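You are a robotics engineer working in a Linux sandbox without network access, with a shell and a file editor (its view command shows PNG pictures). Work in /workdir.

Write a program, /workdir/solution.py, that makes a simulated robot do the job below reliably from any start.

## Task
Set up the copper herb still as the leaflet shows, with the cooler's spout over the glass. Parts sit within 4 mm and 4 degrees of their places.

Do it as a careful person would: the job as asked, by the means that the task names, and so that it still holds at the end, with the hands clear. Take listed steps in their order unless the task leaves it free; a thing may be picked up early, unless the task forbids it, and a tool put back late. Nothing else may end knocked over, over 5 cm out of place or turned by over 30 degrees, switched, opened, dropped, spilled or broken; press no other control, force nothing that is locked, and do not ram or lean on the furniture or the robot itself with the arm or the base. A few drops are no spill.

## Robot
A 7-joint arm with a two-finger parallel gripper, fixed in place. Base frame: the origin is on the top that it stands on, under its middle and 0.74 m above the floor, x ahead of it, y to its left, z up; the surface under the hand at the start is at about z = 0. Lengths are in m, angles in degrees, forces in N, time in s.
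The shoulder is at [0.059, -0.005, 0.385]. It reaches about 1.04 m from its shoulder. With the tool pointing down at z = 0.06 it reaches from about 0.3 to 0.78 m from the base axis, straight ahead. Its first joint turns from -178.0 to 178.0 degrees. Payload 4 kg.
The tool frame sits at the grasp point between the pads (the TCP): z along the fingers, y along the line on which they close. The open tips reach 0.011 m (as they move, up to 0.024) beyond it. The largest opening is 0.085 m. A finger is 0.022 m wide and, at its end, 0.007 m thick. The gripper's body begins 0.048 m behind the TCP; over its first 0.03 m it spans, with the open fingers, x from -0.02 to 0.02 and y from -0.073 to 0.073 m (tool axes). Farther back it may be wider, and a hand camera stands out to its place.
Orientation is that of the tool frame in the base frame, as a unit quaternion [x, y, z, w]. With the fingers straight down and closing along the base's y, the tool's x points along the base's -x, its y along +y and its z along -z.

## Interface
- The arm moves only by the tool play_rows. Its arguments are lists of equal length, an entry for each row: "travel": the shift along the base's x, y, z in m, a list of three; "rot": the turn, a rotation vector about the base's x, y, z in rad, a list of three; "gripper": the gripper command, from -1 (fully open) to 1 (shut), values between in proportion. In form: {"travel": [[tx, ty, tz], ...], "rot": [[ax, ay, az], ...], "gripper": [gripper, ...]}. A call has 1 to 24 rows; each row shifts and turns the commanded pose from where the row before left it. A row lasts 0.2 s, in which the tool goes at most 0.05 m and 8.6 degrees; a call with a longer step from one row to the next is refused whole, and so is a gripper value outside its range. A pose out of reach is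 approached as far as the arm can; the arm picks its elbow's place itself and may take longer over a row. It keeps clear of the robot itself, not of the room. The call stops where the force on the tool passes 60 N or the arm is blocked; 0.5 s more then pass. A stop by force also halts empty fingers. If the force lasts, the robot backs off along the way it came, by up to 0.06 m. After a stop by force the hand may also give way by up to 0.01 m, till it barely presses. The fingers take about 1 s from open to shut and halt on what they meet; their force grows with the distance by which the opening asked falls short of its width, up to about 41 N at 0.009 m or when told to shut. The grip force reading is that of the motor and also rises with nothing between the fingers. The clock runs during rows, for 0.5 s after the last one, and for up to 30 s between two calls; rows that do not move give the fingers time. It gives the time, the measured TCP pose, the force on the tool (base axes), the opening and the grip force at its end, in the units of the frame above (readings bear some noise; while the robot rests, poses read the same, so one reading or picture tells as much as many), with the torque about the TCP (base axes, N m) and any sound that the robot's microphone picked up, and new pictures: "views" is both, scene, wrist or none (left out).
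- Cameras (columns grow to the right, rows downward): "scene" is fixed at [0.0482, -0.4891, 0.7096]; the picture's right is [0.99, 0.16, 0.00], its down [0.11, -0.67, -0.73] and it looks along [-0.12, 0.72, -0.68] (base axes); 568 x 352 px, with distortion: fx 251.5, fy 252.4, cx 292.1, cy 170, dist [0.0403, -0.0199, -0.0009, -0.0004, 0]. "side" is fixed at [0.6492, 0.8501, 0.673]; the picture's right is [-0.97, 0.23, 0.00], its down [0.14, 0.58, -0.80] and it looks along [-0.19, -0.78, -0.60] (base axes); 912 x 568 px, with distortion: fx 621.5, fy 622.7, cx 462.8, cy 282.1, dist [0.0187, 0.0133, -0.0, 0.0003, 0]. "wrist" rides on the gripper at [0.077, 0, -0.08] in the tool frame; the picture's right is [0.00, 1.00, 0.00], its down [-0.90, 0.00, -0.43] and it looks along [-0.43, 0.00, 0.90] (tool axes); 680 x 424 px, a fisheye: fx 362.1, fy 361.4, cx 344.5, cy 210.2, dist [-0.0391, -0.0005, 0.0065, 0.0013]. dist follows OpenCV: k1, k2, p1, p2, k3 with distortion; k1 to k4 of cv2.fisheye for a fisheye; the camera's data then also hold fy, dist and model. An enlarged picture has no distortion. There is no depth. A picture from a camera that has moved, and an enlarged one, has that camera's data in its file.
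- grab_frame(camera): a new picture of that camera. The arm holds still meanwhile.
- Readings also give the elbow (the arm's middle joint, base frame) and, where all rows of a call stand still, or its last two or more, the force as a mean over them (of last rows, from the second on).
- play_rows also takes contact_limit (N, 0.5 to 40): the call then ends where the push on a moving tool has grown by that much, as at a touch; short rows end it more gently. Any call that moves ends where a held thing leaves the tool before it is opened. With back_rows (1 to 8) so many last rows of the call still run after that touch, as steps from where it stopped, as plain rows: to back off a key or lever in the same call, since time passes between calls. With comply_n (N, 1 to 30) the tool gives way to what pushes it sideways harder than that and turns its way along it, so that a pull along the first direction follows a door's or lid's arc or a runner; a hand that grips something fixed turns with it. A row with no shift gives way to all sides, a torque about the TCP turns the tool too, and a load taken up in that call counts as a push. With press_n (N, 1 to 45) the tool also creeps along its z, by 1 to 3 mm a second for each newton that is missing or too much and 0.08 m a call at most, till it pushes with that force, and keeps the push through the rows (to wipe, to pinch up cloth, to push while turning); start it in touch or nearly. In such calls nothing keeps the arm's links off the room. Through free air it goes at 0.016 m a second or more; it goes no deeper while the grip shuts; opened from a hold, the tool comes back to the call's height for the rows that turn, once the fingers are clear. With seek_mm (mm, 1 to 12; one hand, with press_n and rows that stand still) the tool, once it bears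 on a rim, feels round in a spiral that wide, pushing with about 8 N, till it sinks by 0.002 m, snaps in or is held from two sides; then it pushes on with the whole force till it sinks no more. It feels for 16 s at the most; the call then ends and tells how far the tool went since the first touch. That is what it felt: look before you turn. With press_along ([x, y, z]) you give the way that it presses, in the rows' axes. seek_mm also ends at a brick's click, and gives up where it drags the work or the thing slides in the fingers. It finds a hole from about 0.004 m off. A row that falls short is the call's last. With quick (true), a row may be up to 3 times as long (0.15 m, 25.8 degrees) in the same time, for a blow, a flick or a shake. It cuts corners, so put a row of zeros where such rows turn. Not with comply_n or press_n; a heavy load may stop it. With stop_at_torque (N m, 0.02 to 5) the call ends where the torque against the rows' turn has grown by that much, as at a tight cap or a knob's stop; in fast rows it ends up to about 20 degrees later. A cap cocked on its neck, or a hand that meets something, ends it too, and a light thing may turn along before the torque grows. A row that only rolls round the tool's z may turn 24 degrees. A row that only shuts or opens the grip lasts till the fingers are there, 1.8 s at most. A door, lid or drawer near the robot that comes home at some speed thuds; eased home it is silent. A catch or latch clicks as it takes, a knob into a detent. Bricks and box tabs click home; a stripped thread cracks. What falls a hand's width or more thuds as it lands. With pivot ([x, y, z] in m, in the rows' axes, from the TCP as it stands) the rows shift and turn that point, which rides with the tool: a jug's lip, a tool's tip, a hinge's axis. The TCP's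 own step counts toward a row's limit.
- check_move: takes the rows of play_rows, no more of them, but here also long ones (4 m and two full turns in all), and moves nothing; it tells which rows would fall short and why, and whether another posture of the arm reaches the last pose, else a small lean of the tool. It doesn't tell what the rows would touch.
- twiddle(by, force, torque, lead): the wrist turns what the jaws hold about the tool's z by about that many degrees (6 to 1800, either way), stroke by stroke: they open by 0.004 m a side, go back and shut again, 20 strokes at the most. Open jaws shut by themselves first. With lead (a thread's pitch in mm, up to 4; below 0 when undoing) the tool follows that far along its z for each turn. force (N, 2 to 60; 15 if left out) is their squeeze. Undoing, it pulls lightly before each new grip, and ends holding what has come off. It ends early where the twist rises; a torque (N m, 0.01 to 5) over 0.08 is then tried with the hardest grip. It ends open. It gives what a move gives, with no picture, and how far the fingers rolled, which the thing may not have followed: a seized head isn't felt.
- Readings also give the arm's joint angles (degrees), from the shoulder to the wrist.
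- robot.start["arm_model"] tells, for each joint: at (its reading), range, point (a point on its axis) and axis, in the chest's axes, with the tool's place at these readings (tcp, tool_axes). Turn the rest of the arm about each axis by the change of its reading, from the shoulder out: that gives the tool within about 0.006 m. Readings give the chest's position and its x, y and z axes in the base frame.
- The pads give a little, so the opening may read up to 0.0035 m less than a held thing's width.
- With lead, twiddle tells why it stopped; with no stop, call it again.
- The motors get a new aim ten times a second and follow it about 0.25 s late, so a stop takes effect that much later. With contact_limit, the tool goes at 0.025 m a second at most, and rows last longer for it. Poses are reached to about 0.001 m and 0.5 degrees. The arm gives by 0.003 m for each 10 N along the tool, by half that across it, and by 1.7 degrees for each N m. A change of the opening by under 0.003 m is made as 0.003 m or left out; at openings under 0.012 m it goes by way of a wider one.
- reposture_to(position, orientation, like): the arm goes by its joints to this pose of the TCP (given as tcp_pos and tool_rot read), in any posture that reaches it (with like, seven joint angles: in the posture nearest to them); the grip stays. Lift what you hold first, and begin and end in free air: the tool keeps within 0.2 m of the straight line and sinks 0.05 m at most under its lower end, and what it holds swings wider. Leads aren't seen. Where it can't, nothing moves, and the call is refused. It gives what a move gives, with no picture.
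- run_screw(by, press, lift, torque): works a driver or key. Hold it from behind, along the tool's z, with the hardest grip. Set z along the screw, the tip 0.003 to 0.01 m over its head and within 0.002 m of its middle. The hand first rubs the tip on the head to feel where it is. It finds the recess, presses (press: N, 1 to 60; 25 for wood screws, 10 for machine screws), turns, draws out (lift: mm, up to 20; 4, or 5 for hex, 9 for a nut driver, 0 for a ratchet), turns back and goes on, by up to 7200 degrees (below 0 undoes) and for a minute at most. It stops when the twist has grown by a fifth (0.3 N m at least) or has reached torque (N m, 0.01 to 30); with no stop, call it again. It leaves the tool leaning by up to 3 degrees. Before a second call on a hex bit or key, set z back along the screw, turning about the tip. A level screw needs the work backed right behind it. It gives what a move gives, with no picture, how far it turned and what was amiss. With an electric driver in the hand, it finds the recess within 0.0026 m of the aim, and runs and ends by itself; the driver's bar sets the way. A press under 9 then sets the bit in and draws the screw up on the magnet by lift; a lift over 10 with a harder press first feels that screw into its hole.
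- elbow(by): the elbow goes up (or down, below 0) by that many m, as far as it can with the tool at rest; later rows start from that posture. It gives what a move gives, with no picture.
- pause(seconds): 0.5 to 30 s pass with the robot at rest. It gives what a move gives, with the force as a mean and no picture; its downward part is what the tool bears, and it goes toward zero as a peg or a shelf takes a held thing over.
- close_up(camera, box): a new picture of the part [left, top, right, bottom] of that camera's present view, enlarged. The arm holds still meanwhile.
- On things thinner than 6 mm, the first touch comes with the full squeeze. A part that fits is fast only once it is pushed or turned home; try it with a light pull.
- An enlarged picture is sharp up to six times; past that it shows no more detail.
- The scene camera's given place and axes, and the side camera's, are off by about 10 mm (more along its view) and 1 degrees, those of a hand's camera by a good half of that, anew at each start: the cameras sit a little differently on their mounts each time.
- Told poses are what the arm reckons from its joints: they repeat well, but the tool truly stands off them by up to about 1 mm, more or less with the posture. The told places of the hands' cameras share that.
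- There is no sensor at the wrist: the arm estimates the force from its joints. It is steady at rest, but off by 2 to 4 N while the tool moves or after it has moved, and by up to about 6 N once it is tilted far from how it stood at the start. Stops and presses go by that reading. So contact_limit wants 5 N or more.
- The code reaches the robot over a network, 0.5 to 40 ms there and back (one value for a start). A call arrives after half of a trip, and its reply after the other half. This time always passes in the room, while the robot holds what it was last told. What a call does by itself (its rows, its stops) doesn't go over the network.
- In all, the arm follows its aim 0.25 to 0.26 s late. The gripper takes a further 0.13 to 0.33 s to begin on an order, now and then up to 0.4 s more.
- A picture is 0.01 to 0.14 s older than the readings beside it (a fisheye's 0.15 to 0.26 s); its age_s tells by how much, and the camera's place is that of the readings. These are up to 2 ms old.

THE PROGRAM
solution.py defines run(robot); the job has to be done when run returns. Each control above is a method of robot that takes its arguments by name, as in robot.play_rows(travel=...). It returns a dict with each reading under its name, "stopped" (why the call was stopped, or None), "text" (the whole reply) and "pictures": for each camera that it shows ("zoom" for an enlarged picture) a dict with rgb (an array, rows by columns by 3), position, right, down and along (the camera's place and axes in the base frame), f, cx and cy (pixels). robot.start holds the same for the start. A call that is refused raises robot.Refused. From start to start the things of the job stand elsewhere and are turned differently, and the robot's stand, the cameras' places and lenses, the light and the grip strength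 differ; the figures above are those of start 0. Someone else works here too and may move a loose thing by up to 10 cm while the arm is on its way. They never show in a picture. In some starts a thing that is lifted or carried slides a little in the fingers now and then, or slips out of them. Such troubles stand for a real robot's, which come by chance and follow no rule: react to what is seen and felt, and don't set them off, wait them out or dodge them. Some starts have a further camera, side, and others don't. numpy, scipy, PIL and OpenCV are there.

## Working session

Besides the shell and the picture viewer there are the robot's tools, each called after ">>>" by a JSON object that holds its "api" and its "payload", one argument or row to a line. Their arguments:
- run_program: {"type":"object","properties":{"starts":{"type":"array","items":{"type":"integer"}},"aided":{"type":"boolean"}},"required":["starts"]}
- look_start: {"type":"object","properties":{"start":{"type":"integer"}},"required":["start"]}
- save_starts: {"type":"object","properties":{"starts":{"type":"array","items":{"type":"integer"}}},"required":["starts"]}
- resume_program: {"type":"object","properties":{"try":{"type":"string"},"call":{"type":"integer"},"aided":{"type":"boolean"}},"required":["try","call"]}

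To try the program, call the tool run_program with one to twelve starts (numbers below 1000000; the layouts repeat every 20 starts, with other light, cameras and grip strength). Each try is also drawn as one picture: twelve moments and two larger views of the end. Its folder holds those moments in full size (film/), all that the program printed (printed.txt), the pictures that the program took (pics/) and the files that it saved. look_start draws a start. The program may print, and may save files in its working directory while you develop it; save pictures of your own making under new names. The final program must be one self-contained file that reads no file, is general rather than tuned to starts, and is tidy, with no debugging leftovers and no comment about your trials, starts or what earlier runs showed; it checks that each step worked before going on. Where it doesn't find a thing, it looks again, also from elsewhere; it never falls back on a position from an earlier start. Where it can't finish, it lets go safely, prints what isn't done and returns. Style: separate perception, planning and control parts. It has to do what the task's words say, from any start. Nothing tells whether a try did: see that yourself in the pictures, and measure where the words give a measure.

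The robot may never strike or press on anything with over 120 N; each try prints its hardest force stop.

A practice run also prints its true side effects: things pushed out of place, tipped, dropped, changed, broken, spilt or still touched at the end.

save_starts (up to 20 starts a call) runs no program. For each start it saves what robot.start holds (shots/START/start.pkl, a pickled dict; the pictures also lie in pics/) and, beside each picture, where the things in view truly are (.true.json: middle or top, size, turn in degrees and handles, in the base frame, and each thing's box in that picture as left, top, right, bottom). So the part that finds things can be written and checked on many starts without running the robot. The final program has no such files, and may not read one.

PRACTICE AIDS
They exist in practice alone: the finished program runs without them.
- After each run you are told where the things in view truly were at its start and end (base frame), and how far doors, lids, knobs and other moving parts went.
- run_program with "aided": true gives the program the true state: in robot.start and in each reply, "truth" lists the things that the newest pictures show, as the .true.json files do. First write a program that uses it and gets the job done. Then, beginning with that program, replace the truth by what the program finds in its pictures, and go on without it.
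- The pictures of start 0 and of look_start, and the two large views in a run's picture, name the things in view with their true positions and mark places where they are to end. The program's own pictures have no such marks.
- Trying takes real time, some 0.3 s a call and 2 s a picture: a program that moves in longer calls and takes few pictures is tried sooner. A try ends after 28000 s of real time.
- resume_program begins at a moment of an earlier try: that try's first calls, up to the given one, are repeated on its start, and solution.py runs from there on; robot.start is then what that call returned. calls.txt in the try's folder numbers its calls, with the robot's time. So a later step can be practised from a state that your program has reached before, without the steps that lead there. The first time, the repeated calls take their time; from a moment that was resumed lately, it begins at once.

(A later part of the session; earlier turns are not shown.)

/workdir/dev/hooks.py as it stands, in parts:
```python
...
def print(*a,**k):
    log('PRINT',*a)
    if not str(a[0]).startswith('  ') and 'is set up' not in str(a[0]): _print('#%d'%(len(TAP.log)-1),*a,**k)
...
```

```bash
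cd /workdir && cat > /tmp/m.py <<'EOF'
import numpy as np
# start, base x y yaw, then x y (mm) of burner stand pot basket dome glass cooler pipe, cooler yaw, pipe yaw
D="""148 435 -116 129 491 -187 490 -187 491 -186 490 -186 490 -186 364 -30 393 -64 448 -134 129 128
149 339 139 150 417 93 417 93 417 93 417 93 417 93 243 195 283 171 359 127 150 149
150 535 169 14 449 147 449 146 449 146 449 146 449 145 644 195 599 185 515 162 15 15
151 399 156 142 470 101 471 102 470 101 470 101 470 101 311 225 348 196 417 142 142 142
152 598 188 97 609 100 608 99 609 99 610 100 610 99 585 300 590 253 601 166 97 98
153 412 -146 51 356 -216 355 -216 356 -217 356 -216 356 -217 483 -59 454 -96 398 -165 51 51
154 462 -269 12 373 -288 374 -289 373 -288 373 -288 374 -288 571 -246 527 -256 441 -274 12 12
155 338 -135 -96 347 -46 347 -46 346 -46 347 -46 346 -46 327 -247 331 -201 339 -114 -96 -95
156 567 154 97 578 65 579 64 579 63 579 63 579 63 554 266 559 218 571 131 98 98
157 496 152 74 471 66 472 65 472 64 473 65 474 64 528 259 515 214 492 130 73 74
158 447 -142 -20 363 -110 362 -110 363 -110 362 -111 363 -111 552 -181 508 -165 426 -134 -20 -21
159 500 -210 180 589 -210 590 -210 590 -210 591 -210 591 -210 388 -211 435 -211 523 -210 -179 -180
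160 355 136 127 409 64 409 63 409 64 410 64 410 65 287 227 316 188 369 118 129 127
161 299 1 60 254 -78 254 -77 254 -77 254 -77 254 -77 357 97 333 57 288 -19 60 59
162 162 -462 -1 73 -460 73 -459 72 -460 71 -459 72 -459 275 -465 228 -464 140 -461 -1 -2
163 429 -228 35 355 -280 354 -280 355 -280 355 -280 355 -281 520 -163 482 -190 410 -242 37 35
164 464 184 39 395 126 394 126 394 125 394 126 394 127 550 254 515 225 447 169 39 39
165 547 222 1 457 221 456 221 457 221 457 221 457 221 659 225 613 224 524 222 1 1
166 164 322 124 215 248 216 248 215 248 215 247 215 247 102 416 129 378 178 304 124 124
167 331 -157 69 299 -241 299 -242 299 -242 299 -242 299 -243 370 -53 353 -96 322 -179 70 70"""
off=np.array([0,0,0,0,0,202,155.5,67.5])-90; E=[];Y=[]
for l in D.split('\n'):
    v=np.array(l.split(),float); a=np.radians(v[3]); want=v[1:3]+off[:,None]*[np.cos(a),np.sin(a)]
    E.append(np.linalg.norm(v[4:20].reshape(8,2)-want,axis=1)); Y.append(abs((v[20:]-v[3]+180)%360-180))
print('max mm per part',np.max(E,0).round(1),'median',np.median(E).round(1),'max yaw',np.max(Y,0))
EOF
python /tmp/m.py; md5sum solution.py runs/047_start167/solution.py runs/046_start148/solution.py; grep -l slipped runs/04[67]_*/printed.txt | wc -l; cat runs/04[67]_*/printed.txt | grep -c slipped; grep -l 'not where' runs/04[67]_*/printed.txt | wc -l
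```

```text
max mm per part [1.7 2.  2.4 2.  3.2 2.2 2.4 2.4] median 1.0 max yaw [2. 1.]
2d4990ce550e93af723bf8c94fde50d2  solution.py
2d4990ce550e93af723bf8c94fde50d2  runs/047_start167/solution.py
2d4990ce550e93af723bf8c94fde50d2  runs/046_start148/solution.py
7
8
7
```

View /workdir/runs/047_start161/film.png

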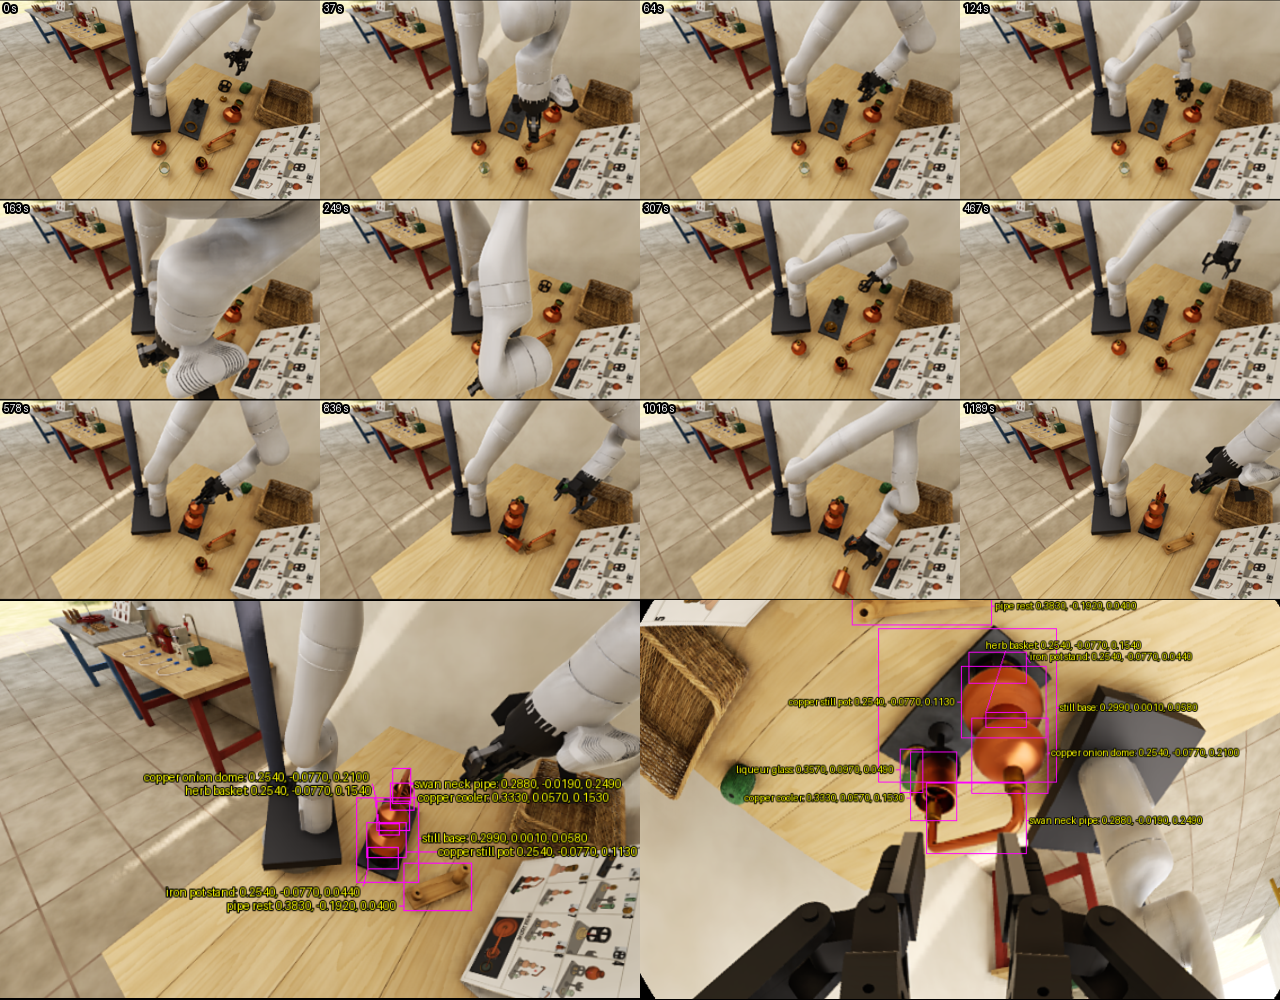

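View /workdir/runs/047_start165/film.png

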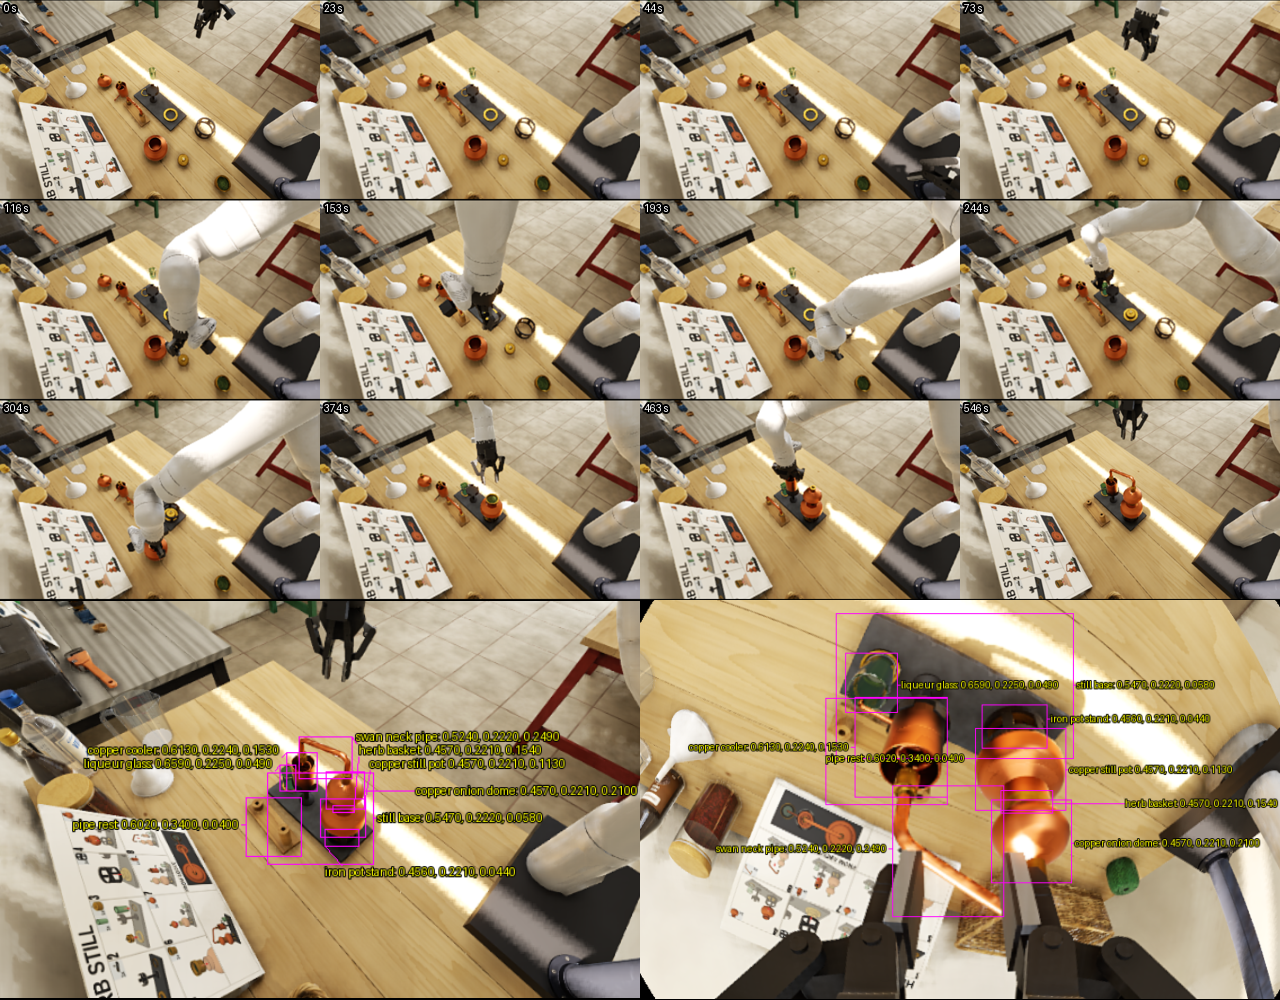

